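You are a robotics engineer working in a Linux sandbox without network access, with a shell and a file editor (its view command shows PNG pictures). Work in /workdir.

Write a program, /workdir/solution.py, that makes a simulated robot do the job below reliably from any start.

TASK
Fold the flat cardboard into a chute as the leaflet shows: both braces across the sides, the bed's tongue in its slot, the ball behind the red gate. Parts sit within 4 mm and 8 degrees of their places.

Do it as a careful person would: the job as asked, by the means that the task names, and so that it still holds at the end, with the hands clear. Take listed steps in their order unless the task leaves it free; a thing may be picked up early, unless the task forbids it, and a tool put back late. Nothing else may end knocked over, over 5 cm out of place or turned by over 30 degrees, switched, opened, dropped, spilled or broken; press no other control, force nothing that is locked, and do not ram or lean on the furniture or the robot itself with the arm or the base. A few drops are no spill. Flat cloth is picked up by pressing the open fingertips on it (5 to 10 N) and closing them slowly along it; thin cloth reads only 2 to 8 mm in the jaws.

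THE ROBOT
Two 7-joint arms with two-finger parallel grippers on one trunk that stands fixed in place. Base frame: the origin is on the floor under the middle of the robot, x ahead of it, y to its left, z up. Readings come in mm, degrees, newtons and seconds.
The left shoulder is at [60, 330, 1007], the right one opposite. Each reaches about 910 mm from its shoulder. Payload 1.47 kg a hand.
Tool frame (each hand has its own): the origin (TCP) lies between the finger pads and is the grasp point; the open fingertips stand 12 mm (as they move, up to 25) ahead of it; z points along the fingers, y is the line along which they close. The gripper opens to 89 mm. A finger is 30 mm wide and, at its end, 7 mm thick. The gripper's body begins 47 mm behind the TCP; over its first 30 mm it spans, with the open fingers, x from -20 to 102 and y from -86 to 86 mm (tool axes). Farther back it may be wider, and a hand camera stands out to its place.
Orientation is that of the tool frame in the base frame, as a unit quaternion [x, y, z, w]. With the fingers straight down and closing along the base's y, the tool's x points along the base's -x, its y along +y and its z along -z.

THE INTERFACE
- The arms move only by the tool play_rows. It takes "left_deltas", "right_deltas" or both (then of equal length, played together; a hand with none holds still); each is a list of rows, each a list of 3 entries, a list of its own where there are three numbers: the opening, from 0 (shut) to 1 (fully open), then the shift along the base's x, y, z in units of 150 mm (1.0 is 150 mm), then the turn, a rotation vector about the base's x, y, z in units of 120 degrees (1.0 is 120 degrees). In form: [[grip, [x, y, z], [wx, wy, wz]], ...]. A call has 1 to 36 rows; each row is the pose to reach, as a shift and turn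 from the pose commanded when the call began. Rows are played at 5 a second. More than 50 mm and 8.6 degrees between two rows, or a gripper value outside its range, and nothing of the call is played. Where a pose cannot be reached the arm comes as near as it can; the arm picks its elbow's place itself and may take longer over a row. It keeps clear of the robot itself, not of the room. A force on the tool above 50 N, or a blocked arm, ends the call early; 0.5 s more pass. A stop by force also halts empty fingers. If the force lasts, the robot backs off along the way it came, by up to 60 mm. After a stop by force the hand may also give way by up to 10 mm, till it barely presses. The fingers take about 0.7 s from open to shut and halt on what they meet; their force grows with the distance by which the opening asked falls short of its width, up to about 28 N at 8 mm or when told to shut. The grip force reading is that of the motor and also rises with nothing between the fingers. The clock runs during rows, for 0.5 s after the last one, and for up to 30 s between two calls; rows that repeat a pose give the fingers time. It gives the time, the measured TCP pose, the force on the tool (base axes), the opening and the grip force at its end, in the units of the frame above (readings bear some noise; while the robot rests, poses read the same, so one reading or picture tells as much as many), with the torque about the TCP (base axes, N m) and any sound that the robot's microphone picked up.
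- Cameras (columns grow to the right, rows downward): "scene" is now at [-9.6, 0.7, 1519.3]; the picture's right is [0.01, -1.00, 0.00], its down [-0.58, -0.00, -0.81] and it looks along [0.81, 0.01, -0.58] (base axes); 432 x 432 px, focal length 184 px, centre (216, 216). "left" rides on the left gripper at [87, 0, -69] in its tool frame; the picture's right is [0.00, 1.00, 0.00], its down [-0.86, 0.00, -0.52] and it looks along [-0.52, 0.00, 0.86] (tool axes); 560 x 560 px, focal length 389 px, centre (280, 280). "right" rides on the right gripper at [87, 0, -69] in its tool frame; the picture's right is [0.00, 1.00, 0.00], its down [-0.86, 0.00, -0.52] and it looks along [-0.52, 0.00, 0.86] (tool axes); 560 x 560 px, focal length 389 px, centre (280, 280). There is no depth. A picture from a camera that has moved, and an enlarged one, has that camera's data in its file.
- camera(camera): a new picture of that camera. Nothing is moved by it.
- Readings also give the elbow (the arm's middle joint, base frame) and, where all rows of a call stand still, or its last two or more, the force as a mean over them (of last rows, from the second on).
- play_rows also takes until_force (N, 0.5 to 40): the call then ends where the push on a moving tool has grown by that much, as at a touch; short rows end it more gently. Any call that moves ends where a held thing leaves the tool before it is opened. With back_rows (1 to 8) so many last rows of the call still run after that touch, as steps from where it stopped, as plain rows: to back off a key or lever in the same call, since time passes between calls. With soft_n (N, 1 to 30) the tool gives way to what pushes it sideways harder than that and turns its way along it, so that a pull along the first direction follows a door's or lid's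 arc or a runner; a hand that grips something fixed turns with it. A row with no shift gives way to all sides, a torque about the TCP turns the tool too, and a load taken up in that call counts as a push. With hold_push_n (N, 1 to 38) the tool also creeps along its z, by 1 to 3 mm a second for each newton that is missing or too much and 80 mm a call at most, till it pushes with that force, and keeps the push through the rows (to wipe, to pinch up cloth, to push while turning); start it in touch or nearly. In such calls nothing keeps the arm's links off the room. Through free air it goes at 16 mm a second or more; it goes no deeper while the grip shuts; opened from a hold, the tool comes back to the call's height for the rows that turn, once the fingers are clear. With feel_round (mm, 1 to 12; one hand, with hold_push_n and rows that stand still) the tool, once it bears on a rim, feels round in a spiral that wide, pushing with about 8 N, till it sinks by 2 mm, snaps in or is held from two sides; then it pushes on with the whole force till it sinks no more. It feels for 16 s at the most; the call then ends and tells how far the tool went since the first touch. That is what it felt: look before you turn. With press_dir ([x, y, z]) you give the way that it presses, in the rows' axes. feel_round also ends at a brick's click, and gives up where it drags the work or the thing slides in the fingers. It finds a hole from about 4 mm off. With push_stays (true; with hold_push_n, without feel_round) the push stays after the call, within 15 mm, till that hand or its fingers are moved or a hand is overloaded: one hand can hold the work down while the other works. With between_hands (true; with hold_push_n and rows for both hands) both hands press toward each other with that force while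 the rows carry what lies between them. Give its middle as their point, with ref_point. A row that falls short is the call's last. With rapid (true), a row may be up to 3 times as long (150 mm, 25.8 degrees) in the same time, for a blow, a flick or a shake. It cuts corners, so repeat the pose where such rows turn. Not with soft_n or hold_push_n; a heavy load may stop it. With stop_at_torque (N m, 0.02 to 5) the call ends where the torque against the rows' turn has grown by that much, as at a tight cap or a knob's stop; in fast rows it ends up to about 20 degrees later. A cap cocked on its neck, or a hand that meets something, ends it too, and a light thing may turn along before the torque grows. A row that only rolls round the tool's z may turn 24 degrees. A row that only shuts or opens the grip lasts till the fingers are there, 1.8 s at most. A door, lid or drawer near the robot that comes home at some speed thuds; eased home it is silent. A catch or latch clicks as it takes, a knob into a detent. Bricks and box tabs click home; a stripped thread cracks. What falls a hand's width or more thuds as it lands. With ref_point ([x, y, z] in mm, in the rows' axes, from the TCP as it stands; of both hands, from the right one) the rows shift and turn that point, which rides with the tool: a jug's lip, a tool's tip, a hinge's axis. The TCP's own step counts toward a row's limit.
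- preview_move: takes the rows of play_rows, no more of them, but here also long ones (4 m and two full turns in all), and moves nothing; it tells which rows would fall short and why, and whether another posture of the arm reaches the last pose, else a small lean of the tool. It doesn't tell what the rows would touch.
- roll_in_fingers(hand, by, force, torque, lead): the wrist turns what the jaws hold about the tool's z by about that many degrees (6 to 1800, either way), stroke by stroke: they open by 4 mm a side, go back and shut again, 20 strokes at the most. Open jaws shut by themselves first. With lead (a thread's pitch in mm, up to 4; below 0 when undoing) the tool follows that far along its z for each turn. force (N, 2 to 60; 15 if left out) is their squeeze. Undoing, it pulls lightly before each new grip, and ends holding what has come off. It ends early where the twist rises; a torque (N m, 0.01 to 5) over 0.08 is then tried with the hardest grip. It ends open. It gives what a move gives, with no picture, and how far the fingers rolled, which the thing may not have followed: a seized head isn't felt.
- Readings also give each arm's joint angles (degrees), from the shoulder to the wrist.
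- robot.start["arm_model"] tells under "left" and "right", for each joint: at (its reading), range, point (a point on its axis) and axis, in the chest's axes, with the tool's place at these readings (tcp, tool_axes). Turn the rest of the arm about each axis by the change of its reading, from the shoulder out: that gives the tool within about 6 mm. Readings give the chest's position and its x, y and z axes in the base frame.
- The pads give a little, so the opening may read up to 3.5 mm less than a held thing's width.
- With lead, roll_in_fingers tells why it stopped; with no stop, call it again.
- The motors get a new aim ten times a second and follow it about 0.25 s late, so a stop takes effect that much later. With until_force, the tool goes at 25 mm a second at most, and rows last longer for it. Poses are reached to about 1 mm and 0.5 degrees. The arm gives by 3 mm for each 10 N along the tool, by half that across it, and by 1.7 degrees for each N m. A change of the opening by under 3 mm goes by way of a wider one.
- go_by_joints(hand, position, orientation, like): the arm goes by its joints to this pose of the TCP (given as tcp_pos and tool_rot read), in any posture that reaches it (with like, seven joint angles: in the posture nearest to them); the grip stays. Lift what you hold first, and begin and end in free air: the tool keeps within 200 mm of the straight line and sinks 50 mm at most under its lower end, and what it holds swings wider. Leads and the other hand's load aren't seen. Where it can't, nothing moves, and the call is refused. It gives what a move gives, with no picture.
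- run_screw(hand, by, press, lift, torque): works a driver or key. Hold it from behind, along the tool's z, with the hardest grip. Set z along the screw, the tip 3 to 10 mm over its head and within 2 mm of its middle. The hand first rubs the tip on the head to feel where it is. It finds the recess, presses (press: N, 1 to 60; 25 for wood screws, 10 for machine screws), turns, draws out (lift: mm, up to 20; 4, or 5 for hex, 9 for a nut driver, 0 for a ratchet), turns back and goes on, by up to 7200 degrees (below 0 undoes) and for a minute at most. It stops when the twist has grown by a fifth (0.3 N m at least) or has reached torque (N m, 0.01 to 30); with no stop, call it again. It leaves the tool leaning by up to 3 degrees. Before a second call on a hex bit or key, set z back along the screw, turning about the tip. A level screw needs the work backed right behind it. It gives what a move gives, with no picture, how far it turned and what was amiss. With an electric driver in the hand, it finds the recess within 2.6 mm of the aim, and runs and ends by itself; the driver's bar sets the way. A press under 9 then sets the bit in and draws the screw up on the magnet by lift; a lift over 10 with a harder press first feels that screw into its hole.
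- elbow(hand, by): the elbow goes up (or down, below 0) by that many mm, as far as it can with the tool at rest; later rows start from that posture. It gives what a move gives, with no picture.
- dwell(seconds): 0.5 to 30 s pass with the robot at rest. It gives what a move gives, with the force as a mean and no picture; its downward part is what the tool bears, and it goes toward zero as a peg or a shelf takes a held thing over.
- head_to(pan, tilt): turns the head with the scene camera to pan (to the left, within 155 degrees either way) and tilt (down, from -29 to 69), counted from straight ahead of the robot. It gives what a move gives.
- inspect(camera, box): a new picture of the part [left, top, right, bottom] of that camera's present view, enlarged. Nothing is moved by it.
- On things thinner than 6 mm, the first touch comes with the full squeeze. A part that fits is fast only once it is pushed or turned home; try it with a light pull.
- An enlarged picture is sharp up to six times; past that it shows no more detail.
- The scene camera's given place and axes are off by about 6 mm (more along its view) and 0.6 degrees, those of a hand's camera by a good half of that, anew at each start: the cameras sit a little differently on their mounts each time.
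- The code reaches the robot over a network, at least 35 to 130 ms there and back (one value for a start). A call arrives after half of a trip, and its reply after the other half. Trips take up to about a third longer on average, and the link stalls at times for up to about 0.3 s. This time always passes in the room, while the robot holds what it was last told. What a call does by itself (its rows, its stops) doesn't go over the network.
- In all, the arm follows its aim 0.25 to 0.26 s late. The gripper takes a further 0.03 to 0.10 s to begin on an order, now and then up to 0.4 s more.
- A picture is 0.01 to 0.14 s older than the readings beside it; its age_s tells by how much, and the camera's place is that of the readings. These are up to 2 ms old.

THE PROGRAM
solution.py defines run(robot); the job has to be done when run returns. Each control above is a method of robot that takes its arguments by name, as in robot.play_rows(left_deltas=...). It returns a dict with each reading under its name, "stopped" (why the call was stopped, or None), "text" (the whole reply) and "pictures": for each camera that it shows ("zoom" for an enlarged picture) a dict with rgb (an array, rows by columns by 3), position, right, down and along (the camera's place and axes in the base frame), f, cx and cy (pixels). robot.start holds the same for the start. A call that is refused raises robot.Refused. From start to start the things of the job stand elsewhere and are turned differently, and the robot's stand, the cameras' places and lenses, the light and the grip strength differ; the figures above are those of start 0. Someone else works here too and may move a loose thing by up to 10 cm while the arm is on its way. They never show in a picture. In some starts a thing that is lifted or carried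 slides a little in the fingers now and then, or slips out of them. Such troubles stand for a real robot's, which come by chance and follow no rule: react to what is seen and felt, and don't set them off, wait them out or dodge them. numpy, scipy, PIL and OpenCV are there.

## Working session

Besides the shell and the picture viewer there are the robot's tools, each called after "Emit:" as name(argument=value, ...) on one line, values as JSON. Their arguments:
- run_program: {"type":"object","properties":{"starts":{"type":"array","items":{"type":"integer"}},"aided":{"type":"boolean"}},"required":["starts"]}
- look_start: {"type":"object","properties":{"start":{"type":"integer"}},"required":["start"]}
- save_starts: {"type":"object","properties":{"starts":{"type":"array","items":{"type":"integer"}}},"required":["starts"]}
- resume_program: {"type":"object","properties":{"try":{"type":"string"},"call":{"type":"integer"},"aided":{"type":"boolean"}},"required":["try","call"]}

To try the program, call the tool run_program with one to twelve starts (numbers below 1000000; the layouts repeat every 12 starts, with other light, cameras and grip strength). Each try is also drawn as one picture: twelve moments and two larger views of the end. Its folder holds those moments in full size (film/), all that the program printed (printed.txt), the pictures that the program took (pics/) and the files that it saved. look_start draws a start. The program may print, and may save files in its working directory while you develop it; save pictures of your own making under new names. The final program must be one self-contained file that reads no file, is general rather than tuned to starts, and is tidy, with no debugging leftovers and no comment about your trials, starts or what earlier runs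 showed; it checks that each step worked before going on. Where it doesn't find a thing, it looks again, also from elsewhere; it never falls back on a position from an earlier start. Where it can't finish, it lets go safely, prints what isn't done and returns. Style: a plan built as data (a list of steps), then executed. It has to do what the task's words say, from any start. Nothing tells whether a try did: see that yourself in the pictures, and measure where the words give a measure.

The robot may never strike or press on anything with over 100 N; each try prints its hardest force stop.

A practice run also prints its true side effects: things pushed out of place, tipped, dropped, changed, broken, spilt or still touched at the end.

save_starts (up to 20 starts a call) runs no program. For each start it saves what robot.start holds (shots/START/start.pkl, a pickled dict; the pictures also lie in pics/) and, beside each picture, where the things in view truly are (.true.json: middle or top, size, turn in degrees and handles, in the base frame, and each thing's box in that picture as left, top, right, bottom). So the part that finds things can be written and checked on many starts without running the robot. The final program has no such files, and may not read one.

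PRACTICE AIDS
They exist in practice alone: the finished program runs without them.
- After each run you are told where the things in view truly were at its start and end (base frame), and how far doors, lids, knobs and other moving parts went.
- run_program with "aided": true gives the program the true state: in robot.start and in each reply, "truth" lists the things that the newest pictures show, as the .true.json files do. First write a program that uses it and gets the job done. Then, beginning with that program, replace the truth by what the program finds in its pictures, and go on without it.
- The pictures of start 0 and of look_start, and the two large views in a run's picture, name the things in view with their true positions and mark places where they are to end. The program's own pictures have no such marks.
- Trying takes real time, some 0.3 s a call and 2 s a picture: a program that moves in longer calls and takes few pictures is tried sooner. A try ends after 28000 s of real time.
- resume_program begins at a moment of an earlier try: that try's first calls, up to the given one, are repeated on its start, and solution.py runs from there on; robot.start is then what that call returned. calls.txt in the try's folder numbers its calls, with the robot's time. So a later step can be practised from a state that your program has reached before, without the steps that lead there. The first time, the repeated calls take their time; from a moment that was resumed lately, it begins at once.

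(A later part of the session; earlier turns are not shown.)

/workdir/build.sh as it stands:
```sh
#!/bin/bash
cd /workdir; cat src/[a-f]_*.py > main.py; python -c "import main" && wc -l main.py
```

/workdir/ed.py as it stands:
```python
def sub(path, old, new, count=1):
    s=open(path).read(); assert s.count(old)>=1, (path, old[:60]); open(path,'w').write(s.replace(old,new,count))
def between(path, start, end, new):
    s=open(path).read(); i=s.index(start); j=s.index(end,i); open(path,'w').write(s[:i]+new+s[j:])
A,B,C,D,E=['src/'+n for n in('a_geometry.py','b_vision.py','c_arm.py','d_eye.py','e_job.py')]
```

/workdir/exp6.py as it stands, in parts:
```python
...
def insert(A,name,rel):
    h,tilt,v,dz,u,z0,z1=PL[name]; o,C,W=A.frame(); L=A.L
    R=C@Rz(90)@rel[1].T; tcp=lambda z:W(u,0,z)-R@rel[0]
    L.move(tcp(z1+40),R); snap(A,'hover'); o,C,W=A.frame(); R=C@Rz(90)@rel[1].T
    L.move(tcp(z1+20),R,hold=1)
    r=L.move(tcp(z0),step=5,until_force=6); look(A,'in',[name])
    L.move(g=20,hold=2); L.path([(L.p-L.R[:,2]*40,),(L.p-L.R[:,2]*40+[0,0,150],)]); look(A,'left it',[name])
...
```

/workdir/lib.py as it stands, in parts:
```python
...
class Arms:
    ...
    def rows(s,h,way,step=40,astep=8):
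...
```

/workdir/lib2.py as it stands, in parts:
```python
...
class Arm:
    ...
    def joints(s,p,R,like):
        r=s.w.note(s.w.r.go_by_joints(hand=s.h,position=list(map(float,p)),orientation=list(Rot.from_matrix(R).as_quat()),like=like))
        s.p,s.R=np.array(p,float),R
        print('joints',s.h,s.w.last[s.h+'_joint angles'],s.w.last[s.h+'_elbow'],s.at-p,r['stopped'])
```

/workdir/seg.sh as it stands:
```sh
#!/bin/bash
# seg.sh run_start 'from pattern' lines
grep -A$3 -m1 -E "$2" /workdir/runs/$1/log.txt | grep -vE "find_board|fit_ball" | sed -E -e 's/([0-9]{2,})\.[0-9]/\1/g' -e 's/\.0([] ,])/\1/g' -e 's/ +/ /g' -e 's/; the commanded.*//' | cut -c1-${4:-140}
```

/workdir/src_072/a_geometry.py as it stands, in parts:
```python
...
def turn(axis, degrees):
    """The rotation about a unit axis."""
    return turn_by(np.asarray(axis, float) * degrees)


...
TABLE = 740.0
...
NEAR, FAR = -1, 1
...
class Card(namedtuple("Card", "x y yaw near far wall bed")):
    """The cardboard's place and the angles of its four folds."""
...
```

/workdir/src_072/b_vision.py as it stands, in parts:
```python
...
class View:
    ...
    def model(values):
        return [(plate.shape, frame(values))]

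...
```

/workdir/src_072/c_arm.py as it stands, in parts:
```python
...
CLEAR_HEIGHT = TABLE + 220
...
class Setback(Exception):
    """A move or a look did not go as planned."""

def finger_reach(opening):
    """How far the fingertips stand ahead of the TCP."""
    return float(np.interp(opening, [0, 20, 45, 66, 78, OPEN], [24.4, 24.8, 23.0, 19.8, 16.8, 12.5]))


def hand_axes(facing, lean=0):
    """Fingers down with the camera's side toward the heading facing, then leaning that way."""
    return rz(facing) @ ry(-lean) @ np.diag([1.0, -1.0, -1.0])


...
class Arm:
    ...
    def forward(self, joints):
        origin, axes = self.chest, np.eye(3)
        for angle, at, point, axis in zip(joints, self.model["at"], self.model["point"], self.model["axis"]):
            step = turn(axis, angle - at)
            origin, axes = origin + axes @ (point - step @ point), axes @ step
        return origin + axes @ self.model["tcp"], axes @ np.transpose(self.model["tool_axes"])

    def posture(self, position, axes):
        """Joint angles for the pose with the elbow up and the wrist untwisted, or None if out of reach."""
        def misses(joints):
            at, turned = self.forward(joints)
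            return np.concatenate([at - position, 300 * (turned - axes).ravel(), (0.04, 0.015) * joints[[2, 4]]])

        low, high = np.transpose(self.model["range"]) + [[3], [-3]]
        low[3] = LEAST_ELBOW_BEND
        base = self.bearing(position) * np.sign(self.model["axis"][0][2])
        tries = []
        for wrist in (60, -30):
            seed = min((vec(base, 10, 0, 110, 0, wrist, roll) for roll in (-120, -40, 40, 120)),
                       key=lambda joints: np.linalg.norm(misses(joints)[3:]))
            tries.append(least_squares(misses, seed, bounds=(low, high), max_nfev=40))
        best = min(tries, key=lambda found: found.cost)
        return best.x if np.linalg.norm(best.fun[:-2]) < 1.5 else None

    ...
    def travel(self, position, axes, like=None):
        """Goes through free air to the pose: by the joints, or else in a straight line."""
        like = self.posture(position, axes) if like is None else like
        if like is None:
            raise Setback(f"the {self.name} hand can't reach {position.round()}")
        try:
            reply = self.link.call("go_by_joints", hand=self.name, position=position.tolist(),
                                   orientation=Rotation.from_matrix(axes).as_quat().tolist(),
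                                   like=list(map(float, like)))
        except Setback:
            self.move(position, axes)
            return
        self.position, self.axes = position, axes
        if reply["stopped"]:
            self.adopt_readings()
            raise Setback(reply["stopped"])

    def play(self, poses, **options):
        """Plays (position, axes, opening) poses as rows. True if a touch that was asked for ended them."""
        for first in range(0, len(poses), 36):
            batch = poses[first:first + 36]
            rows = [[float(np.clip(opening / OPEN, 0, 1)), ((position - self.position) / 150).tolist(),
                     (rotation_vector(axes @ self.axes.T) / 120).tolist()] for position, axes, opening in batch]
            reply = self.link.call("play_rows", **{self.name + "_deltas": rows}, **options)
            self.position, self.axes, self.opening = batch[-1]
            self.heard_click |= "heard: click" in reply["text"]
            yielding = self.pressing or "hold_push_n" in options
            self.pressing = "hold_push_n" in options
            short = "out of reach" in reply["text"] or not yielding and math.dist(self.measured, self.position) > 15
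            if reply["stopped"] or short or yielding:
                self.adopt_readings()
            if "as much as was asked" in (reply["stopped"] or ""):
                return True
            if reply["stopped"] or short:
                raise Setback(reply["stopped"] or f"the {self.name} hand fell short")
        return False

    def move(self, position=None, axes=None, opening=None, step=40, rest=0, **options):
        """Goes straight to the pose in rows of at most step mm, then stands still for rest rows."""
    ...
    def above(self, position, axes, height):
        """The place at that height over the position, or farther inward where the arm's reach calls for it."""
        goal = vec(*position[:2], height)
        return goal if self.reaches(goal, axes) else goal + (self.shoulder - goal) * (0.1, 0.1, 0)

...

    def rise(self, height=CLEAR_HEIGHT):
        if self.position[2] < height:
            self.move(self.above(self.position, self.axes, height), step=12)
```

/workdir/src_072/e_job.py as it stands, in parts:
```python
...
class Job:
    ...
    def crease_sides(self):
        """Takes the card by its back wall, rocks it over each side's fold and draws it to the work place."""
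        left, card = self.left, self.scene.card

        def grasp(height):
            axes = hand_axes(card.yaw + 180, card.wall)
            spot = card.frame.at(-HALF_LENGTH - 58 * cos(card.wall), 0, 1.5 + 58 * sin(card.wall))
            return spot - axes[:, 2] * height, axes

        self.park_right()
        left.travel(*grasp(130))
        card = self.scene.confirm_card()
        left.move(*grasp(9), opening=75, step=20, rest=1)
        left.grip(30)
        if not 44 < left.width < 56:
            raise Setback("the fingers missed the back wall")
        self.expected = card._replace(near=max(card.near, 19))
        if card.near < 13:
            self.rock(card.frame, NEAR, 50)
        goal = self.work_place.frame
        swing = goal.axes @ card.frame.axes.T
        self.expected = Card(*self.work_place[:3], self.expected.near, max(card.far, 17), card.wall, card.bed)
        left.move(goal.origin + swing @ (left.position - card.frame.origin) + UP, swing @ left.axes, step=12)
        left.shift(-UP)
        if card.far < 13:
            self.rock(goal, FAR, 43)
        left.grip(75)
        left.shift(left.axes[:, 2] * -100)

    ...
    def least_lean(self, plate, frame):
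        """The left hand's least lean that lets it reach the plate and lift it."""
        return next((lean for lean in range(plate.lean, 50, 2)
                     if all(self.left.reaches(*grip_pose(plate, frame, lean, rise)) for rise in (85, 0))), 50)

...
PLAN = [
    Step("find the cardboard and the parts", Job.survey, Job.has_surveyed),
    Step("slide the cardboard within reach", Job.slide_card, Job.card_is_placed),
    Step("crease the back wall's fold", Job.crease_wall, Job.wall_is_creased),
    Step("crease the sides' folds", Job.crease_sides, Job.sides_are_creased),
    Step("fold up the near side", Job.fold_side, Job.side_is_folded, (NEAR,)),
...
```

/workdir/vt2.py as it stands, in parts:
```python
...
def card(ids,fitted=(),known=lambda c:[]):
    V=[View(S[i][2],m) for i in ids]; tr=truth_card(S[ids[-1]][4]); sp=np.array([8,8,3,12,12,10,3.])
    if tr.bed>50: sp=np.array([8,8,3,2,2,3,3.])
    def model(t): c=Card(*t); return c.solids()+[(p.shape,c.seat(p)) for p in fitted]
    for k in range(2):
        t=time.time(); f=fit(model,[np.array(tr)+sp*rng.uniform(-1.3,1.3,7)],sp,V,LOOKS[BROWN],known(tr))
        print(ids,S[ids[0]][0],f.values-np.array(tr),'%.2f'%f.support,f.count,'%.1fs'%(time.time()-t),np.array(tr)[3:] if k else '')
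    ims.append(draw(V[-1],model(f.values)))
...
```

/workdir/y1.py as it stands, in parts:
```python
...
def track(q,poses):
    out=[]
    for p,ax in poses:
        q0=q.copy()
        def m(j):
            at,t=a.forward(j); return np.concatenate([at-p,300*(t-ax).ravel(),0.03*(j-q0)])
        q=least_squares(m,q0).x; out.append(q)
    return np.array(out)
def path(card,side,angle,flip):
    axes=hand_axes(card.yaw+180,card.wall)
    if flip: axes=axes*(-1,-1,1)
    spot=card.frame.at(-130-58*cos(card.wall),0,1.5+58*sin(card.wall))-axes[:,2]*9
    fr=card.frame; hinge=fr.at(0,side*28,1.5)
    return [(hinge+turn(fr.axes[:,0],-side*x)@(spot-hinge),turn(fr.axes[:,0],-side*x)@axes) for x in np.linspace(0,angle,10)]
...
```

```bash
cd /workdir && python - <<'E'
from ed import *
sub(E,'''        def grasp(height):
            axes = hand_axes(card.yaw + 180, card.wall)
''','''        def grasp(height):
            """With the camera on the floor's side, the wrist has room to roll while it rocks the card."""
            axes = hand_axes(card.yaw, -card.wall)
''')
sub(E,'for rise in (85, 0))), 50)','for rise in (110, 0))), 50)')
E
./build.sh; cat > solution.py <<'EOF'
import sys; sys.path.insert(0,'/workdir')
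import dev, main as M
def run(robot):
    M.PLAN[4:]=[]
    rock=M.Job.rock
    def r(s,fr,side,ang):
        q=s.link.readings; print('  rock from',q['left_joint angles'],'t',q['time']); rock(s,fr,side,ang)
        q=s.link.readings; print('  rock to  ',q['left_joint angles'],'t',q['time'],q['left_wrist_force'],q['left_width'])
    M.Job.rock=r
    dev.run(robot)
EOF
```

```text
1697 main.py
```

Emit:
run_program(starts=[56,50,48,52,57,59], aided=true)

```text
start 56: the program ran to its end; ended at 167 s after 95 calls; force stops 0; side effects: none; picture: runs/075_start56/film.png
truly, at the start (base frame, mm): fold-up chute middle [601.0, 202.0, 741.0], turned -109.0 degrees; tall brace middle [612.0, -120.0, 785.0], turned -4.0 degrees; low brace middle [621.0, -50.0, 767.0], turned -4.0 degrees; red gate middle [491.0, -42.0, 784.0], turned -4.0 degrees; orange ball middle [492.0, -113.0, 771.0], turned -94.0 degrees; yellow towel middle [525.0, -361.0, 768.0]; small parts board middle [554.0, -81.0, 751.0], turned -94.0 degrees; fold-up chute near side middle [543.0, 247.0, 741.0], turned to 0.0 degrees (shut 90.0, open 0.0); fold-up chute far side middle [676.0, 203.0, 741.0], turned to 0.0 degrees (shut 90.0, open 0.0); fold-up chute back wall middle [656.0, 365.0, 741.0], turned to -0.0 degrees (shut 90.0, open 0.0)
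truly, at the end (base frame, mm): fold-up chute middle [556.0, 267.0, 741.0], turned -88.0 degrees; tall brace middle [612.0, -120.0, 785.0], turned -4.0 degrees; orange ball middle [492.0, -113.0, 771.0], turned -94.0 degrees; fold-up chute near side middle [487.0, 290.0, 755.0], turned to 19.3 degrees (shut 90.0, open 0.0); fold-up chute far side middle [622.0, 294.0, 755.0], turned to 18.9 degrees (shut 90.0, open 0.0); fold-up chute back wall middle [550.0, 437.0, 756.0], turned to 20.5 degrees (shut 90.0, open 0.0); fold-up chute long bed middle [544.0, 598.0, 813.0], turned to -1.5 degrees (shut 109.0, open 0.0); yellow towel middle [525.0, -361.0, 768.0]; chute leaflet middle [884.0, 193.0, 873.0], turned -93.0 degrees
truly, parts that move: fold-up chute near side turns from 90 (shut) to 0 (open) degrees: 0 at the start, 0 to 20.2 on the way, 19.3 at the end; fold-up chute far side turns from 90 (shut) to 0 (open) degrees: 0 at the start, 0 to 19.6 on the way, 18.9 at the end; fold-up chute back wall turns from 90 (shut) to 0 (open) degrees: -0 at the start, -0 to 74.3 on the way, 20.5 at the end; fold-up chute long bed turns from 109 (shut) to 0 (open) degrees: 0 at the start, -2.1 to 1.4 on the way, -1.5 at the end

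start 50: the program ran to its end; ended at 164 s after 95 calls; force stops 0; side effects: none; picture: runs/075_start50/film.png
truly, at the start (base frame, mm): fold-up chute middle [604.0, 121.0, 741.0], turned -102.0 degrees; tall brace middle [710.0, -177.0, 785.0], turned -6.0 degrees; low brace middle [723.0, -108.0, 767.0], turned -6.0 degrees; red gate middle [594.0, -94.0, 784.0], turned -6.0 degrees; orange ball middle [591.0, -164.0, 771.0], turned -96.0 degrees; fold-up chute near side middle [540.0, 159.0, 741.0], turned to 0.0 degrees (shut 90.0, open 0.0); small parts board middle [655.0, -136.0, 751.0], turned -96.0 degrees; fold-up chute far side middle [677.0, 131.0, 741.0], turned to 0.0 degrees (shut 90.0, open 0.0); yellow towel middle [575.0, -411.0, 768.0]; fold-up chute back wall middle [639.0, 290.0, 741.0], turned to -0.0 degrees (shut 90.0, open 0.0)
truly, at the end (base frame, mm): fold-up chute middle [551.0, 220.0, 741.0], turned -90.0 degrees; tall brace middle [710.0, -177.0, 785.0], turned -6.0 degrees; low brace middle [723.0, -108.0, 767.0], turned -6.0 degrees; red gate middle [594.0, -94.0, 784.0], turned -6.0 degrees; orange ball middle [591.0, -164.0, 771.0], turned -96.0 degrees; fold-up chute near side middle [484.0, 244.0, 757.0], turned to 21.4 degrees (shut 90.0, open 0.0); fold-up chute far side middle [619.0, 245.0, 754.0], turned to 17.7 degrees (shut 90.0, open 0.0); fold-up chute back wall middle [551.0, 388.0, 760.0], turned to 25.1 degrees (shut 90.0, open 0.0); fold-up chute long bed middle [550.0, 544.0, 828.0], turned to -1.8 degrees (shut 109.0, open 0.0); yellow towel middle [575.0, -411.0, 768.0]
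truly, parts that move: fold-up chute near side turns from 90 (shut) to 0 (open) degrees: 0 at the start, 0 to 21.9 on the way, 21.4 at the end; fold-up chute far side turns from 90 (shut) to 0 (open) degrees: 0 at the start, 0 to 17.7 on the way, 17.7 at the end; fold-up chute back wall turns from 90 (shut) to 0 (open) degrees: -0 at the start, -0 to 76.8 on the way, 25.1 at the end; fold-up chute long bed turns from 109 (shut) to 0 (open) degrees: 0 at the start, -2 to 1.3 on the way, -1.8 at the end

start 48: the program ran to its end; ended at 137 s after 80 calls; force stops 0; side effects: none; picture: runs/075_start48/film.png
truly, at the start (base frame, mm): fold-up chute middle [684.0, 202.0, 741.0], turned -98.0 degrees; tall brace middle [709.0, -68.0, 785.0], turned -2.0 degrees; low brace middle [717.0, 2.0, 767.0], turned -2.0 degrees; red gate middle [587.0, 7.0, 784.0], turned -2.0 degrees; orange ball middle [589.0, -63.0, 771.0], turned -92.0 degrees; fold-up chute near side middle [618.0, 235.0, 741.0], turned to 0.0 degrees (shut 90.0, open 0.0); small parts board middle [651.0, -31.0, 751.0], turned -92.0 degrees; fold-up chute back wall middle [707.0, 373.0, 741.0], turned to -0.0 degrees (shut 90.0, open 0.0); yellow towel middle [625.0, -311.0, 768.0]; fold-up chute far side middle [757.0, 217.0, 741.0], turned to 0.0 degrees (shut 90.0, open 0.0); fold-up chute long bed middle [730.0, 542.0, 741.0], turned to 0.0 degrees (shut 109.0, open 0.0)
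truly, at the end (base frame, mm): fold-up chute middle [548.0, 319.0, 741.0], turned -93.0 degrees; orange ball middle [589.0, -63.0, 771.0], turned -92.0 degrees; fold-up chute back wall middle [557.0, 487.0, 760.0], turned to 25.6 degrees (shut 90.0, open 0.0); fold-up chute long bed middle [566.0, 642.0, 830.0], turned to -1.9 degrees (shut 109.0, open 0.0); fold-up chute near side middle [482.0, 347.0, 755.0], turned to 18.5 degrees (shut 90.0, open 0.0); fold-up chute far side middle [619.0, 340.0, 744.0], turned to 3.7 degrees (shut 90.0, open 0.0); yellow towel middle [625.0, -311.0, 768.0]
truly, parts that move: fold-up chute near side turns from 90 (shut) to 0 (open) degrees: 0 at the start, -0.1 to 20.6 on the way, 18.5 at the end; fold-up chute back wall turns from 90 (shut) to 0 (open) degrees: -0 at the start, -0 to 75.4 on the way, 25.6 at the end; fold-up chute far side turns from 90 (shut) to 0 (open) degrees: 0 at the start, 0 to 18.4 on the way, 3.7 at the end; fold-up chute long bed turns from 109 (shut) to 0 (open) degrees: 0 at the start, -2.1 to 0.7 on the way, -1.9 at the end

start 52: the program ran to its end; ended at 138 s after 80 calls; force stops 0; side effects: none; picture: runs/075_start52/film.png
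truly, at the start (base frame, mm): fold-up chute middle [558.0, 240.0, 741.0], turned -93.0 degrees; tall brace middle [611.0, -71.0, 785.0], turned -3.0 degrees; low brace middle [620.0, -1.0, 767.0], turned -3.0 degrees; red gate middle [490.0, 6.0, 784.0], turned -3.0 degrees; orange ball middle [491.0, -64.0, 771.0], turned -93.0 degrees; fold-up chute near side middle [490.0, 269.0, 741.0], turned to 0.0 degrees (shut 90.0, open 0.0); small parts board middle [553.0, -33.0, 751.0], turned -93.0 degrees; yellow towel middle [525.0, -311.0, 768.0]; fold-up chute back wall middle [568.0, 413.0, 741.0], turned to -0.0 degrees (shut 90.0, open 0.0); fold-up chute far side middle [629.0, 261.0, 741.0], turned to 0.0 degrees (shut 90.0, open 0.0)
truly, at the end (base frame, mm): fold-up chute middle [551.0, 318.0, 741.0], turned -90.0 degrees; orange ball middle [491.0, -64.0, 771.0], turned -93.0 degrees; fold-up chute near side middle [483.0, 343.0, 756.0], turned to 20.7 degrees (shut 90.0, open 0.0); fold-up chute far side middle [618.0, 343.0, 754.0], turned to 17.4 degrees (shut 90.0, open 0.0); fold-up chute back wall middle [550.0, 487.0, 760.0], turned to 26.0 degrees (shut 90.0, open 0.0); fold-up chute long bed middle [549.0, 641.0, 831.0], turned to -1.8 degrees (shut 109.0, open 0.0); yellow towel middle [525.0, -311.0, 768.0]; chute leaflet middle [863.0, 252.0, 873.0], turned -81.0 degrees
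truly, parts that move: fold-up chute near side turns from 90 (shut) to 0 (open) degrees: 0 at the start, 0 to 21.3 on the way, 20.7 at the end; fold-up chute back wall turns from 90 (shut) to 0 (open) degrees: -0 at the start, -0 to 77 on the way, 26 at the end; fold-up chute far side turns from 90 (shut) to 0 (open) degrees: 0 at the start, 0 to 17.5 on the way, 17.4 at the end; fold-up chute long bed turns from 109 (shut) to 0 (open) degrees: 0 at the start, -2 to 0 on the way, -1.8 at the end

start 57: the program ran to its end; ended at 164 s after 95 calls; force stops 0; side effects: none; picture: runs/075_start57/film.png
truly, at the start (base frame, mm): fold-up chute middle [649.0, 67.0, 741.0], turned -92.0 degrees; tall brace middle [705.0, -220.0, 785.0], turned 9.0 degrees; low brace middle [699.0, -150.0, 767.0], turned 9.0 degrees; red gate middle [571.0, -171.0, 784.0], turned 9.0 degrees; orange ball middle [587.0, -239.0, 771.0], turned -81.0 degrees; small parts board middle [641.0, -195.0, 751.0], turned -81.0 degrees; fold-up chute near side middle [580.0, 95.0, 741.0], turned to 0.0 degrees (shut 90.0, open 0.0); yellow towel middle [625.0, -461.0, 768.0]
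truly, at the end (base frame, mm): fold-up chute middle [551.0, 167.0, 741.0], turned -90.0 degrees; tall brace middle [705.0, -220.0, 785.0], turned 9.0 degrees; low brace middle [699.0, -150.0, 767.0], turned 9.0 degrees; red gate middle [571.0, -171.0, 784.0], turned 9.0 degrees; orange ball middle [587.0, -239.0, 771.0], turned -81.0 degrees; fold-up chute near side middle [484.0, 191.0, 756.0], turned to 20.7 degrees (shut 90.0, open 0.0); fold-up chute far side middle [619.0, 192.0, 754.0], turned to 17.0 degrees (shut 90.0, open 0.0); fold-up chute back wall middle [551.0, 336.0, 759.0], turned to 24.6 degrees (shut 90.0, open 0.0); fold-up chute long bed middle [550.0, 492.0, 826.0], turned to -1.9 degrees (shut 109.0, open 0.0)
truly, parts that move: fold-up chute near side turns from 90 (shut) to 0 (open) degrees: 0 at the start, 0 to 21.3 on the way, 20.7 at the end; fold-up chute long bed turns from 109 (shut) to 0 (open) degrees: 0 at the start, -2.2 to 3.1 on the way, -1.9 at the end; fold-up chute back wall turns from 90 (shut) to 0 (open) degrees: -0 at the start, -0 to 75.5 on the way, 24.6 at the end; fold-up chute far side turns from 90 (shut) to 0 (open) degrees: 0 at the start, 0 to 17.3 on the way, 17 at the end

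start 59: the program ran to its end; ended at 147 s after 80 calls; force stops 0; side effects: none; picture: runs/075_start59/film.png
truly, at the start (base frame, mm): fold-up chute middle [716.0, 161.0, 741.0], turned -91.0 degrees; tall brace middle [726.0, -132.0, 785.0], turned -8.0 degrees; low brace middle [741.0, -63.0, 767.0], turned -8.0 degrees; red gate middle [613.0, -45.0, 784.0], turned -8.0 degrees; orange ball middle [608.0, -115.0, 771.0], turned -98.0 degrees; yellow towel middle [625.0, -361.0, 768.0]; small parts board middle [672.0, -89.0, 751.0], turned -98.0 degrees; fold-up chute near side middle [647.0, 187.0, 741.0], turned to 0.0 degrees (shut 90.0, open 0.0); fold-up chute back wall middle [720.0, 333.0, 741.0], turned to -0.0 degrees (shut 90.0, open 0.0); fold-up chute far side middle [786.0, 184.0, 741.0], turned to 0.0 degrees (shut 90.0, open 0.0); blue t-shirt middle [980.0, -132.0, 771.0]; red sock middle [955.0, -337.0, 743.0]; fold-up chute long bed middle [724.0, 503.0, 741.0], turned to 0.0 degrees (shut 109.0, open 0.0)
truly, at the end (base frame, mm): fold-up chute middle [549.0, 272.0, 741.0], turned -90.0 degrees; tall brace middle [726.0, -132.0, 785.0], turned -8.0 degrees; orange ball middle [608.0, -115.0, 771.0], turned -98.0 degrees; fold-up chute near side middle [482.0, 297.0, 756.0], turned to 20.9 degrees (shut 90.0, open 0.0); fold-up chute far side middle [617.0, 296.0, 754.0], turned to 17.6 degrees (shut 90.0, open 0.0); fold-up chute back wall middle [551.0, 441.0, 759.0], turned to 24.5 degrees (shut 90.0, open 0.0); fold-up chute long bed middle [552.0, 598.0, 826.0], turned to -1.9 degrees (shut 109.0, open 0.0); yellow towel middle [625.0, -361.0, 768.0]
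truly, parts that move: fold-up chute near side turns from 90 (shut) to 0 (open) degrees: 0 at the start, 0 to 21.6 on the way, 20.9 at the end; fold-up chute back wall turns from 90 (shut) to 0 (open) degrees: -0 at the start, -0 to 73.5 on the way, 24.5 at the end; fold-up chute far side turns from 90 (shut) to 0 (open) degrees: 0 at the start, 0 to 17.7 on the way, 17.6 at the end; fold-up chute long bed turns from 109 (shut) to 0 (open) degrees: 0 at the start, -2.2 to 1.4 on the way, -1.9 at the end
```

```bash
cd /workdir && for s in 48 56 50 52 57 59; do echo "-- $s"; ./seg.sh 075_start$s '== .*crease the sides' 14 170; done; python - <<'E'
from PIL import Image
import glob
f=sorted(glob.glob('runs/075_start48/pics/*left.png'))[-3:]+sorted(glob.glob('runs/075_start48/film/*.png'))[-3:]
print(f)
W=Image.new('RGB',(3*500,1000))
for i,n in enumerate(f): W.paste(Image.open(n).convert('RGB').resize((500,500)),(i%3*500,i//3*500))
W.save('m.png')
E
```

```text
-- 48
== #62 t=104 crease the sides' folds
 #66 confirm_card [614 234 -92 0.1 0.1 23 -0.5] err [-1.4 -1.9 -0.3 0.1 0.1 -1 1.5] s0.86 n162
 rock from [0.9, 33, -4, 106, -28, 42, -72] t 114
 rock to [23, 83, -77, 51, -122, -74, 63] t 120 [0, -0.5, 0.9] 50
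 rock from [28, 73, -75, 85, -122, -61, 43] t 124
 ! #72 left hand out of reach, approached as far as the arm can: row 4 (row 4: joint 6 at its end (1 is at the shoulder); short by 2 mm and 4 d
 #72 play failed left miss [10 0.3 10] F [0.7, -0.3, 0.9] joints [3.4, 88, -79, 29, -126, -92, 62]
crease the sides' folds: the left hand fell short
 #73 touch left True left [0.7 -0.4 23] w50
 ! #75 left hand out of reach, approached as far as the arm can: row 8 (row 8: joint 6 at its end (1 is at the shoulder); short by 11 mm and 0 
 #75 play failed left miss [-2.6 -0.7 -102] F [0, 0.1, -0.2] joints [1.7, 79, -65, 27, -143, -95, 62]
crease the sides' folds: the left hand fell short
 ! #76 left hand out of reach, approached as far as the arm can: row 3 (row 3: joint 6 at its end (1 is at the shoulder); short by 12 mm and 0 
 #76 play failed left miss [-1.6 0.4 -78] F [0.1, -0.2, -0.4] joints [0.5, 74, -53, 26, -155, -95, 64]
crease the sides' folds: the left hand fell short
-- 56
== #77 t=127 crease the sides' folds
 #81 confirm_card [591 236 -97 0.1 0 23 -0.3] err [-2.2 1.8 -0.3 0.1 0 -0.9 1.7] s0.89 n170
 rock from [0.7, 31, -3.7, 109, -32, 39, -74] t 140
 rock to [0, 32, -3.2, 109, -32, 39, -74] t 146 [-0.2, 0.1, 0] 50
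 rock from [-1.4, 24, -6.4, 122, -34, 35, -68] t 149
 rock to [-1.7, 24, -5.9, 122, -34, 36, -68] t 155 [0.1, 0.1, -0.1] 50
 #95 observe_card [553 267 -88 20 19 20 -3.8] err [-2.6 0.9 -0.1 0.8 0.3 0.3 -2.3] s0.99 n676
The chute is built and the ball is behind its gate.
-- 50
== #77 t=127 crease the sides' folds
 #81 confirm_card [601 211 -93 -0 0.2 24 -1.3] err [0.1 -0.1 0.4 -0 0.2 -0.4 0.7] s0.87 n154
 rock from [6.2, 32, -4.1, 107, -37, 45, -63] t 137
 rock to [9.1, 32, -7.5, 108, -35, 44, -64] t 144 [0.4, 0, 0.6] 50
 rock from [10, 24, -9.2, 121, -37, 41, -58] t 146
 rock to [9.7, 24, -8.5, 120, -37, 42, -58] t 152 [0, 0.3, -0.9] 50
 #95 observe_card [550 218 -89 22 18 24 -1.7] err [-0.6 -1.2 0.6 1 0.6 -0.5 0.1] s1.00 n616
The chute is built and the ball is behind its gate.
-- 52
== #62 t=100 crease the sides' folds
 #66 confirm_card [556 241 -92 0.1 0.1 24 -1.1] err [0.4 -0.7 -0.6 0.1 0.1 -0.3 0.7] s1.00 n187
 rock from [-1.7, 25, -2.9, 119, -34, 36, -68] t 111
 rock to [1.7, 25, -6.4, 120, -32, 36, -70] t 118 [-0.1, 0.1, -1] 50
 rock from [-4.7, 25, -9.1, 121, -32, 33, -75] t 120
 rock to [-5.2, 25, -8.4, 120, -32, 33, -75] t 126 [0.3, 0.8, 0.2] 50
 #80 observe_card [551 317 -89 21 18 26 -3.9] err [0 -0.8 0.1 1 1.1 0.3 -2.1] s0.98 n607
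The chute is built and the ball is behind its gate.
-- 57
== #77 t=126 crease the sides' folds
 #81 confirm_card [612 159 -90 -0 0 23 -2] err [-1.6 0.5 0.4 -0 0 0 0.1] s0.87 n153
 rock from [9.3, 34, -2.8, 104, -31, 48, -61] t 137
 rock to [12, 33, -6.3, 105, -28, 47, -62] t 144 [0.8, -0.2, 0.1] 49
 rock from [13, 24, -7.3, 120, -32, 43, -57] t 146
 rock to [12, 24, -6.6, 120, -32, 42, -57] t 152 [0.5, -0.4, 0.2] 49
 #95 observe_card [549 167 -89 21 17 25 -1.3] err [-1.2 0.2 0.1 0.4 0.9 0.7 0.6] s0.99 n470
The chute is built and the ball is behind its gate.
-- 59
== #62 t=107 crease the sides' folds
 #66 confirm_card [621 226 -90 0 -0.1 23 -1.7] err [1.3 0.6 0.2 -0.1 -0.1 -0.3 0.4] s0.86 n159
 rock from [4, 35, -4.1, 103, -33, 46, -65] t 119
 rock to [7.3, 35, -7.9, 104, -31, 45, -67] t 125 [0.1, -0.6, 1.5] 50
 rock from [5.3, 24, -11, 122, -37, 37, -64] t 129
 rock to [4.6, 24, -10, 121, -37, 37, -64] t 134 [0.5, 0.1, -0.6] 50
 #80 observe_card [550 272 -90 19 18 25 -6.7] err [1.9 -0 -0.4 -1 0.4 1.3 -4.8] s0.98 n420
The chute is built and the ball is behind its gate.
['runs/075_start48/pics/074_left.png', 'runs/075_start48/pics/078_left.png', 'runs/075_start48/pics/083_left.png', 'runs/075_start48/film/09_110s.png', 'runs/075_start48/film/10_129s.png', 'runs/075_start48/film/11_137s.png']
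```

View /workdir/m.png

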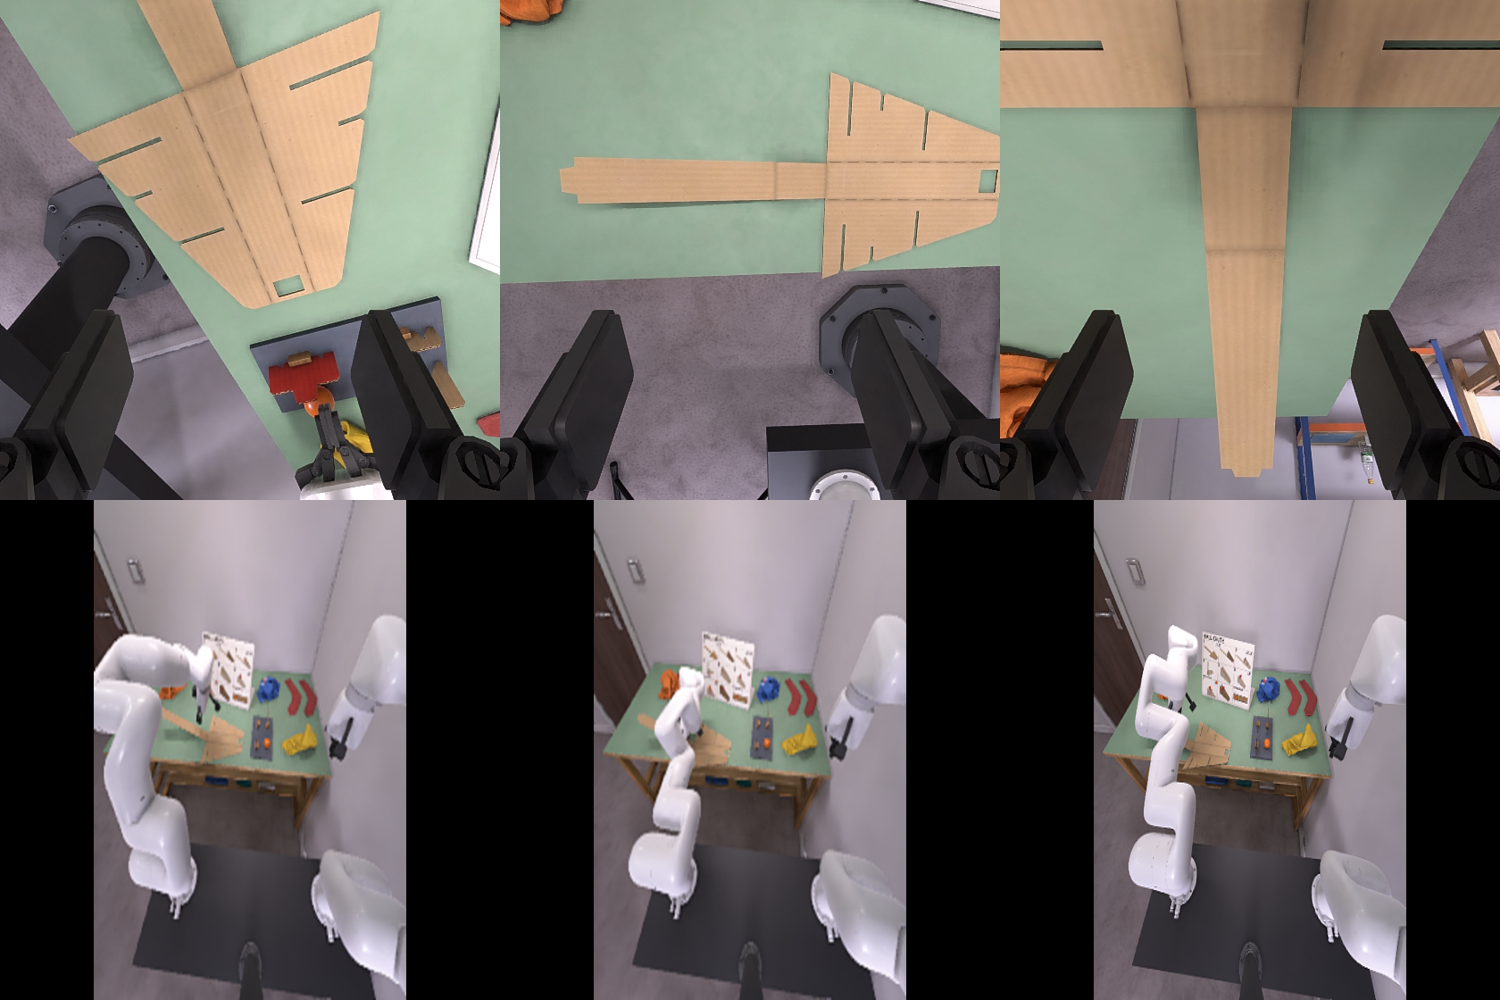

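```bash
cd /workdir && cat > y3.py <<'EOF'
from y1 import *
def post(p,ax,sw):
    q=a.posture(p,ax)
    def m(j):
        at,t=a.forward(j); return np.concatenate([at-p,300*(t-ax).ravel(),[0.3*(j[2]-sw)]])
    return least_squares(m,q).x
def elbow(q):
    origin, axes = a.chest, np.eye(3)
    for k,(angle, at, point, axis) in enumerate(zip(q, a.model["at"], a.model["point"], a.model["axis"])):
        if k==3: return origin+axes@point
        step = turn(axis, angle - at); origin, axes = origin + axes @ (point - step @ point), axes @ step
for c in (Card(625,250,-97,0,0,21,0),Card(614,234,-92,0,0,23,0),Card(610,150,-90,0,0,23,0),Card(550,240,-90,0,0,23,0),Card(550,320,-90,0,0,23,0),Card(550,170,-90,0,0,23,0)):
    for sw in (-5,-30,-50,-65):
        P=path(c,NEAR,50,1); q=post(P[0][0]-P[0][1][:,2]*120,P[0][1],sw); T=track(q,P)
        print(c[:3],sw,T[0],T[-1],'min j6 %.0f'%T[:,5].min(),'step %.0f'%abs(np.diff(T,axis=0)).max(),elbow(T[0]),elbow(T[-1]))
EOF
python y3.py | tail -24
```

```text
(625, 250, -97) -5 [  2.  37.  -7. 101. -26.  41. -81.] [ 39.  54. -52. 138. -12. -47. -55.] min j6 -47 step 13 [ 279.  329. 1209.] [ 285.  200. 1153.]
(625, 250, -97) -30 [ 20.  40. -27. 102.  -6.  38. -93.] [ 25.  44. -34. 138.   1. -46. -78.] min j6 -46 step 10 [ 281.  277. 1200.] [ 285.  257. 1188.]
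(625, 250, -97) -50 [  32.   47.  -42.  102.   13.   38. -106.] [ 12.  40. -17. 138.  10. -47. -94.] min j6 -47 step 10 [ 281.  231. 1180.] [ 284.  300. 1201.]
(625, 250, -97) -65 [  42.   55.  -55.  101.   32.   43. -118.] [  -3.   38.   -1.  137.   17.  -49. -108.] min j6 -49 step 15 [ 281.  189. 1149.] [ 283.  341. 1204.]
(614, 234, -92) -5 [  5.  34.  -8. 106. -29.  42. -72.] [ 60.  70. -69. 143. -21. -45. -24.] min j6 -45 step 19 [ 267.  319. 1221.] [ 242.  109. 1090.]
(614, 234, -92) -30 [ 23.  37. -28. 107. -11.  39. -83.] [ 50.  52. -52. 144.   2. -42. -57.] min j6 -42 step 9 [ 266.  268. 1213.] [ 255.  165. 1160.]
(614, 234, -92) -50 [ 36.  43. -42. 108.   7.  38. -95.] [ 39.  44. -38. 144.  15. -43. -77.] min j6 -43 step 10 [ 265.  223. 1195.] [ 264.  209. 1187.]
(614, 234, -92) -65 [  46.   52.  -54.  107.   26.   41. -107.] [ 26.  40. -23. 142.  24. -46. -91.] min j6 -46 step 11 [ 263.  180. 1165.] [ 271.  249. 1201.]
(610, 150, -90) -5 [ 14.  34.  -7. 106. -26.  47. -63.] [  34.   23.  -26.  133. -126.   29.   54.] min j6 13 step 21 [ 261.  288. 1222.] [ 205.  261. 1258.]
(610, 150, -90) -30 [ 33.  37. -28. 107.  -9.  43. -75.] [ 75.  60. -63. 146.  -1. -29. -36.] min j6 -29 step 9 [ 253.  236. 1214.] [ 176.   86. 1133.]
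(610, 150, -90) -50 [ 46.  43. -44. 107.   8.  43. -86.] [ 68.  52. -51. 145.  23. -30. -62.] min j6 -30 step 8 [ 245.  190. 1194.] [ 193.  113. 1162.]
(610, 150, -90) -65 [ 56.  52. -56. 106.  26.  47. -97.] [ 58.  46. -39. 142.  38. -34. -81.] min j6 -34 step 10 [ 236.  148. 1164.] [ 214.  144. 1182.]
(550, 240, -90) -5 [  5.  24.  -9. 122. -33.  37. -66.] [   7.   14.  -12.  145. -147.   34.   61.] min j6 12 step 23 [ 227.  323. 1253.] [ 179.  326. 1280.]
(550, 240, -90) -30 [ 25.  27. -29. 124. -19.  34. -75.] [ 62.  60. -62. 157.  -5. -49. -40.] min j6 -49 step 11 [ 228.  281. 1248.] [ 226.  116. 1131.]
(550, 240, -90) -50 [ 37.  31. -41. 124.  -6.  32. -85.] [ 53.  50. -51. 157.   8. -49. -59.] min j6 -49 step 10 [ 228.  246. 1238.] [ 239.  158. 1172.]
(550, 240, -90) -65 [ 47.  36. -50. 124.   8.  32. -94.] [ 45.  44. -42. 156.  15. -51. -71.] min j6 -51 step 10 [ 227.  212. 1224.] [ 247.  191. 1192.]
(550, 320, -90) -5 [ -4.  26.  -9. 121. -35.  34. -73.] [ -18.   15.    0.  142. -163.   32.   64.] min j6 4 step 32 [ 232.  352. 1249.] [ 182.  370. 1275.]
(550, 320, -90) -30 [ 14.  28. -28. 122. -20.  30. -83.] [ 34.  51. -51. 153.  -6. -58. -61.] min j6 -58 step 11 [ 240.  310. 1244.] [ 288.  224. 1166.]
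(550, 320, -90) -50 [ 26.  32. -40. 123.  -6.  28. -93.] [ 25.  44. -40. 153.   1. -57. -74.] min j6 -57 step 10 [ 245.  276. 1234.] [ 284.  264. 1191.]
(550, 320, -90) -65 [  35.   37.  -49.  123.    9.   28. -104.] [ 16.  39. -30. 153.   5. -58. -84.] min j6 -58 step 10 [ 250.  244. 1220.] [ 280.  296. 1205.]
(550, 170, -90) -5 [ 13.  24.  -8. 121. -30.  41. -60.] [  24.   14.  -18.  146. -132.   35.   56.] min j6 18 step 18 [ 226.  299. 1252.] [ 175.  296. 1280.]
(550, 170, -90) -30 [ 33.  27. -29. 122. -17.  37. -70.] [ 82.  65. -68. 157. -11. -37. -23.] min j6 -37 step 11 [ 220.  256. 1247.] [ 147.   65. 1111.]
(550, 170, -90) -50 [ 47.  32. -43. 123.  -3.  36. -79.] [ 75.  54. -57. 157.  11. -37. -48.] min j6 -37 step 9 [ 215.  218. 1235.] [ 168.   96. 1156.]
(550, 170, -90) -65 [ 56.  38. -52. 123.  11.  37. -89.] [ 68.  47. -48. 156.  25. -39. -64.] min j6 -39 step 9 [ 209.  182. 1218.] [ 187.  124. 1180.]
```

```bash
cd /workdir && sed -i 's/for sw in (-5,-30,-50,-65)/for sw in (15,30,45)/' y3.py && python y3.py | tail -18
```

```text
(625, 250, -97) 15 [-13.  38.  10. 100. -39.  45. -73.] [ -28.   27.   18.  126. -156.   27.   50.] min j6 7 step 27 [ 277.  370. 1207.] [ 223.  398. 1246.]
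(625, 250, -97) 30 [-24.  40.  24.  99. -49.  50. -68.] [ -42.   29.   31.  127. -153.   30.   41.] min j6 16 step 19 [ 275.  402. 1201.] [ 215.  431. 1240.]
(625, 250, -97) 45 [-34.  44.  38.  98. -59.  56. -63.] [ -56.   35.   45.  128. -150.   35.   30.] min j6 24 step 15 [ 272.  435. 1187.] [ 202.  474. 1225.]
(614, 234, -92) 15 [-11.  34.  10. 105. -41.  47. -64.] [ -13.   22.    7.  133. -143.   32.   50.] min j6 16 step 20 [ 266.  360. 1220.] [ 215.  358. 1260.]
(614, 234, -92) 30 [-22.  37.  24. 104. -50.  52. -59.] [ -29.   23.   23.  134. -142.   36.   44.] min j6 23 step 16 [ 266.  391. 1214.] [ 210.  389. 1257.]
(614, 234, -92) 45 [-33.  41.  38. 103. -59.  58. -55.] [ -45.   27.   39.  135. -141.   40.   37.] min j6 30 step 13 [ 265.  425. 1201.] [ 203.  427. 1249.]
(610, 150, -90) 15 [ -2.  34.  11. 105. -38.  51. -56.] [   7.   20.    1.  135. -125.   36.   47.] min j6 24 step 15 [ 267.  328. 1221.] [ 211.  311. 1263.]
(610, 150, -90) 30 [-14.  36.  25. 104. -47.  56. -51.] [ -10.   21.   18.  136. -125.   41.   43.] min j6 30 step 13 [ 271.  359. 1215.] [ 214.  341. 1262.]
(610, 150, -90) 45 [-25.  41.  38. 103. -56.  62. -47.] [ -27.   24.   35.  137. -126.   46.   38.] min j6 37 step 12 [ 276.  393. 1202.] [ 216.  376. 1256.]
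(550, 240, -90) 15 [-12.  24.   9. 121. -43.  41. -60.] [ -14.   13.    8.  146. -146.   36.   56.] min j6 18 step 18 [ 226.  357. 1253.] [ 176.  351. 1280.]
(550, 240, -90) 30 [-25.  26.  22. 121. -49.  45. -55.] [ -29.   14.   22.  147. -145.   38.   52.] min j6 22 step 16 [ 225.  383. 1249.] [ 173.  370. 1279.]
(550, 240, -90) 45 [-36.  29.  35. 120. -56.  50. -52.] [ -45.   16.   37.  147. -144.   41.   48.] min j6 26 step 15 [ 224.  412. 1242.] [ 169.  393. 1277.]
(550, 320, -90) 15 [-21.  26.   8. 120. -45.  38. -67.] [ -36.   16.   17.  142. -161.   33.   58.] min j6 12 step 22 [ 225.  385. 1248.] [ 174.  394. 1275.]
(550, 320, -90) 30 [-33.  27.  22. 119. -52.  42. -62.] [ -51.   18.   30.  143. -160.   34.   52.] min j6 16 step 18 [ 220.  412. 1245.] [ 165.  416. 1272.]
(550, 320, -90) 45 [-45.  31.  35. 118. -59.  47. -59.] [ -66.   22.   45.  143. -158.   37.   44.] min j6 21 step 16 [ 213.  441. 1237.] [ 151.  446. 1266.]
(550, 170, -90) 15 [ -4.  25.  10. 120. -40.  45. -54.] [   2.   13.    5.  147. -131.   39.   52.] min j6 23 step 16 [ 230.  333. 1252.] [ 177.  322. 1281.]
(550, 170, -90) 30 [-17.  26.  23. 120. -47.  49. -50.] [ -14.   14.   20.  147. -131.   42.   49.] min j6 27 step 14 [ 233.  360. 1248.] [ 178.  341. 1280.]
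(550, 170, -90) 45 [-28.  30.  36. 119. -54.  53. -46.] [ -29.   15.   35.  148. -131.   45.   46.] min j6 31 step 13 [ 236.  390. 1240.] [ 179.  362. 1278.]
```

```bash
cd /workdir && python - <<'E'
from ed import *
sub(C,'''def finger_reach(opening):''','''class Shortfall(Setback):
    """The arm could not follow its rows."""


def finger_reach(opening):''')
sub(C,'''    def posture(self, position, axes):
        """Joint angles for the pose with the elbow up and the wrist untwisted, or None if out of reach."""
        def misses(joints):
            at, turned = self.forward(joints)
            return np.concatenate([at - position, 300 * (turned - axes).ravel(), (0.04, 0.015) * joints[[2, 4]]])
''','''    def posture(self, position, axes, swivel=0):
        """Joint angles for the pose, or None if it is out of reach; swivel swings the raised elbow to the left."""
        def misses(joints):
            at, turned = self.forward(joints)
            twists = 0.04 * (joints[2] - swivel), 0.015 * joints[4]
            return np.concatenate([at - position, 300 * (turned - axes).ravel(), twists])
''')
sub(C,'''            if reply["stopped"] or short:
                raise Setback(reply["stopped"] or f"the {self.name} hand fell short")
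''','''            if reply["stopped"]:
                raise Setback(reply["stopped"])
            if short:
                raise Shortfall(f"the {self.name} hand fell short")
''')
sub(C,'''    def rise(self, height=CLEAR_HEIGHT):
        if self.position[2] < height:
            self.move(self.above(self.position, self.axes, height), step=12)
''','''    def rise(self, height=CLEAR_HEIGHT):
        """Goes straight up; if a joint comes to its end well above the table, it goes on in another posture."""
        if self.position[2] < height:
            goal = self.above(self.position, self.axes, height), self.axes
            try:
                self.move(*goal, step=12)
            except Shortfall:
                if self.position[2] < TABLE + 100:
                    raise
                self.travel(*goal)
''')
sub(E,'''        def grasp(height):
            """With the camera on the floor's side, the wrist has room to roll while it rocks the card."""
''','''        def grasp(height):
''')
sub(E,'''        left.travel(*grasp(130))
''','''        # With the camera toward the floor and the elbow out, the wrist stays bent and short of its ends as it rocks.
        left.travel(*grasp(130), like=left.posture(*grasp(130), swivel=50))
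''')
E
./build.sh
```

```text
1711 main.py
```

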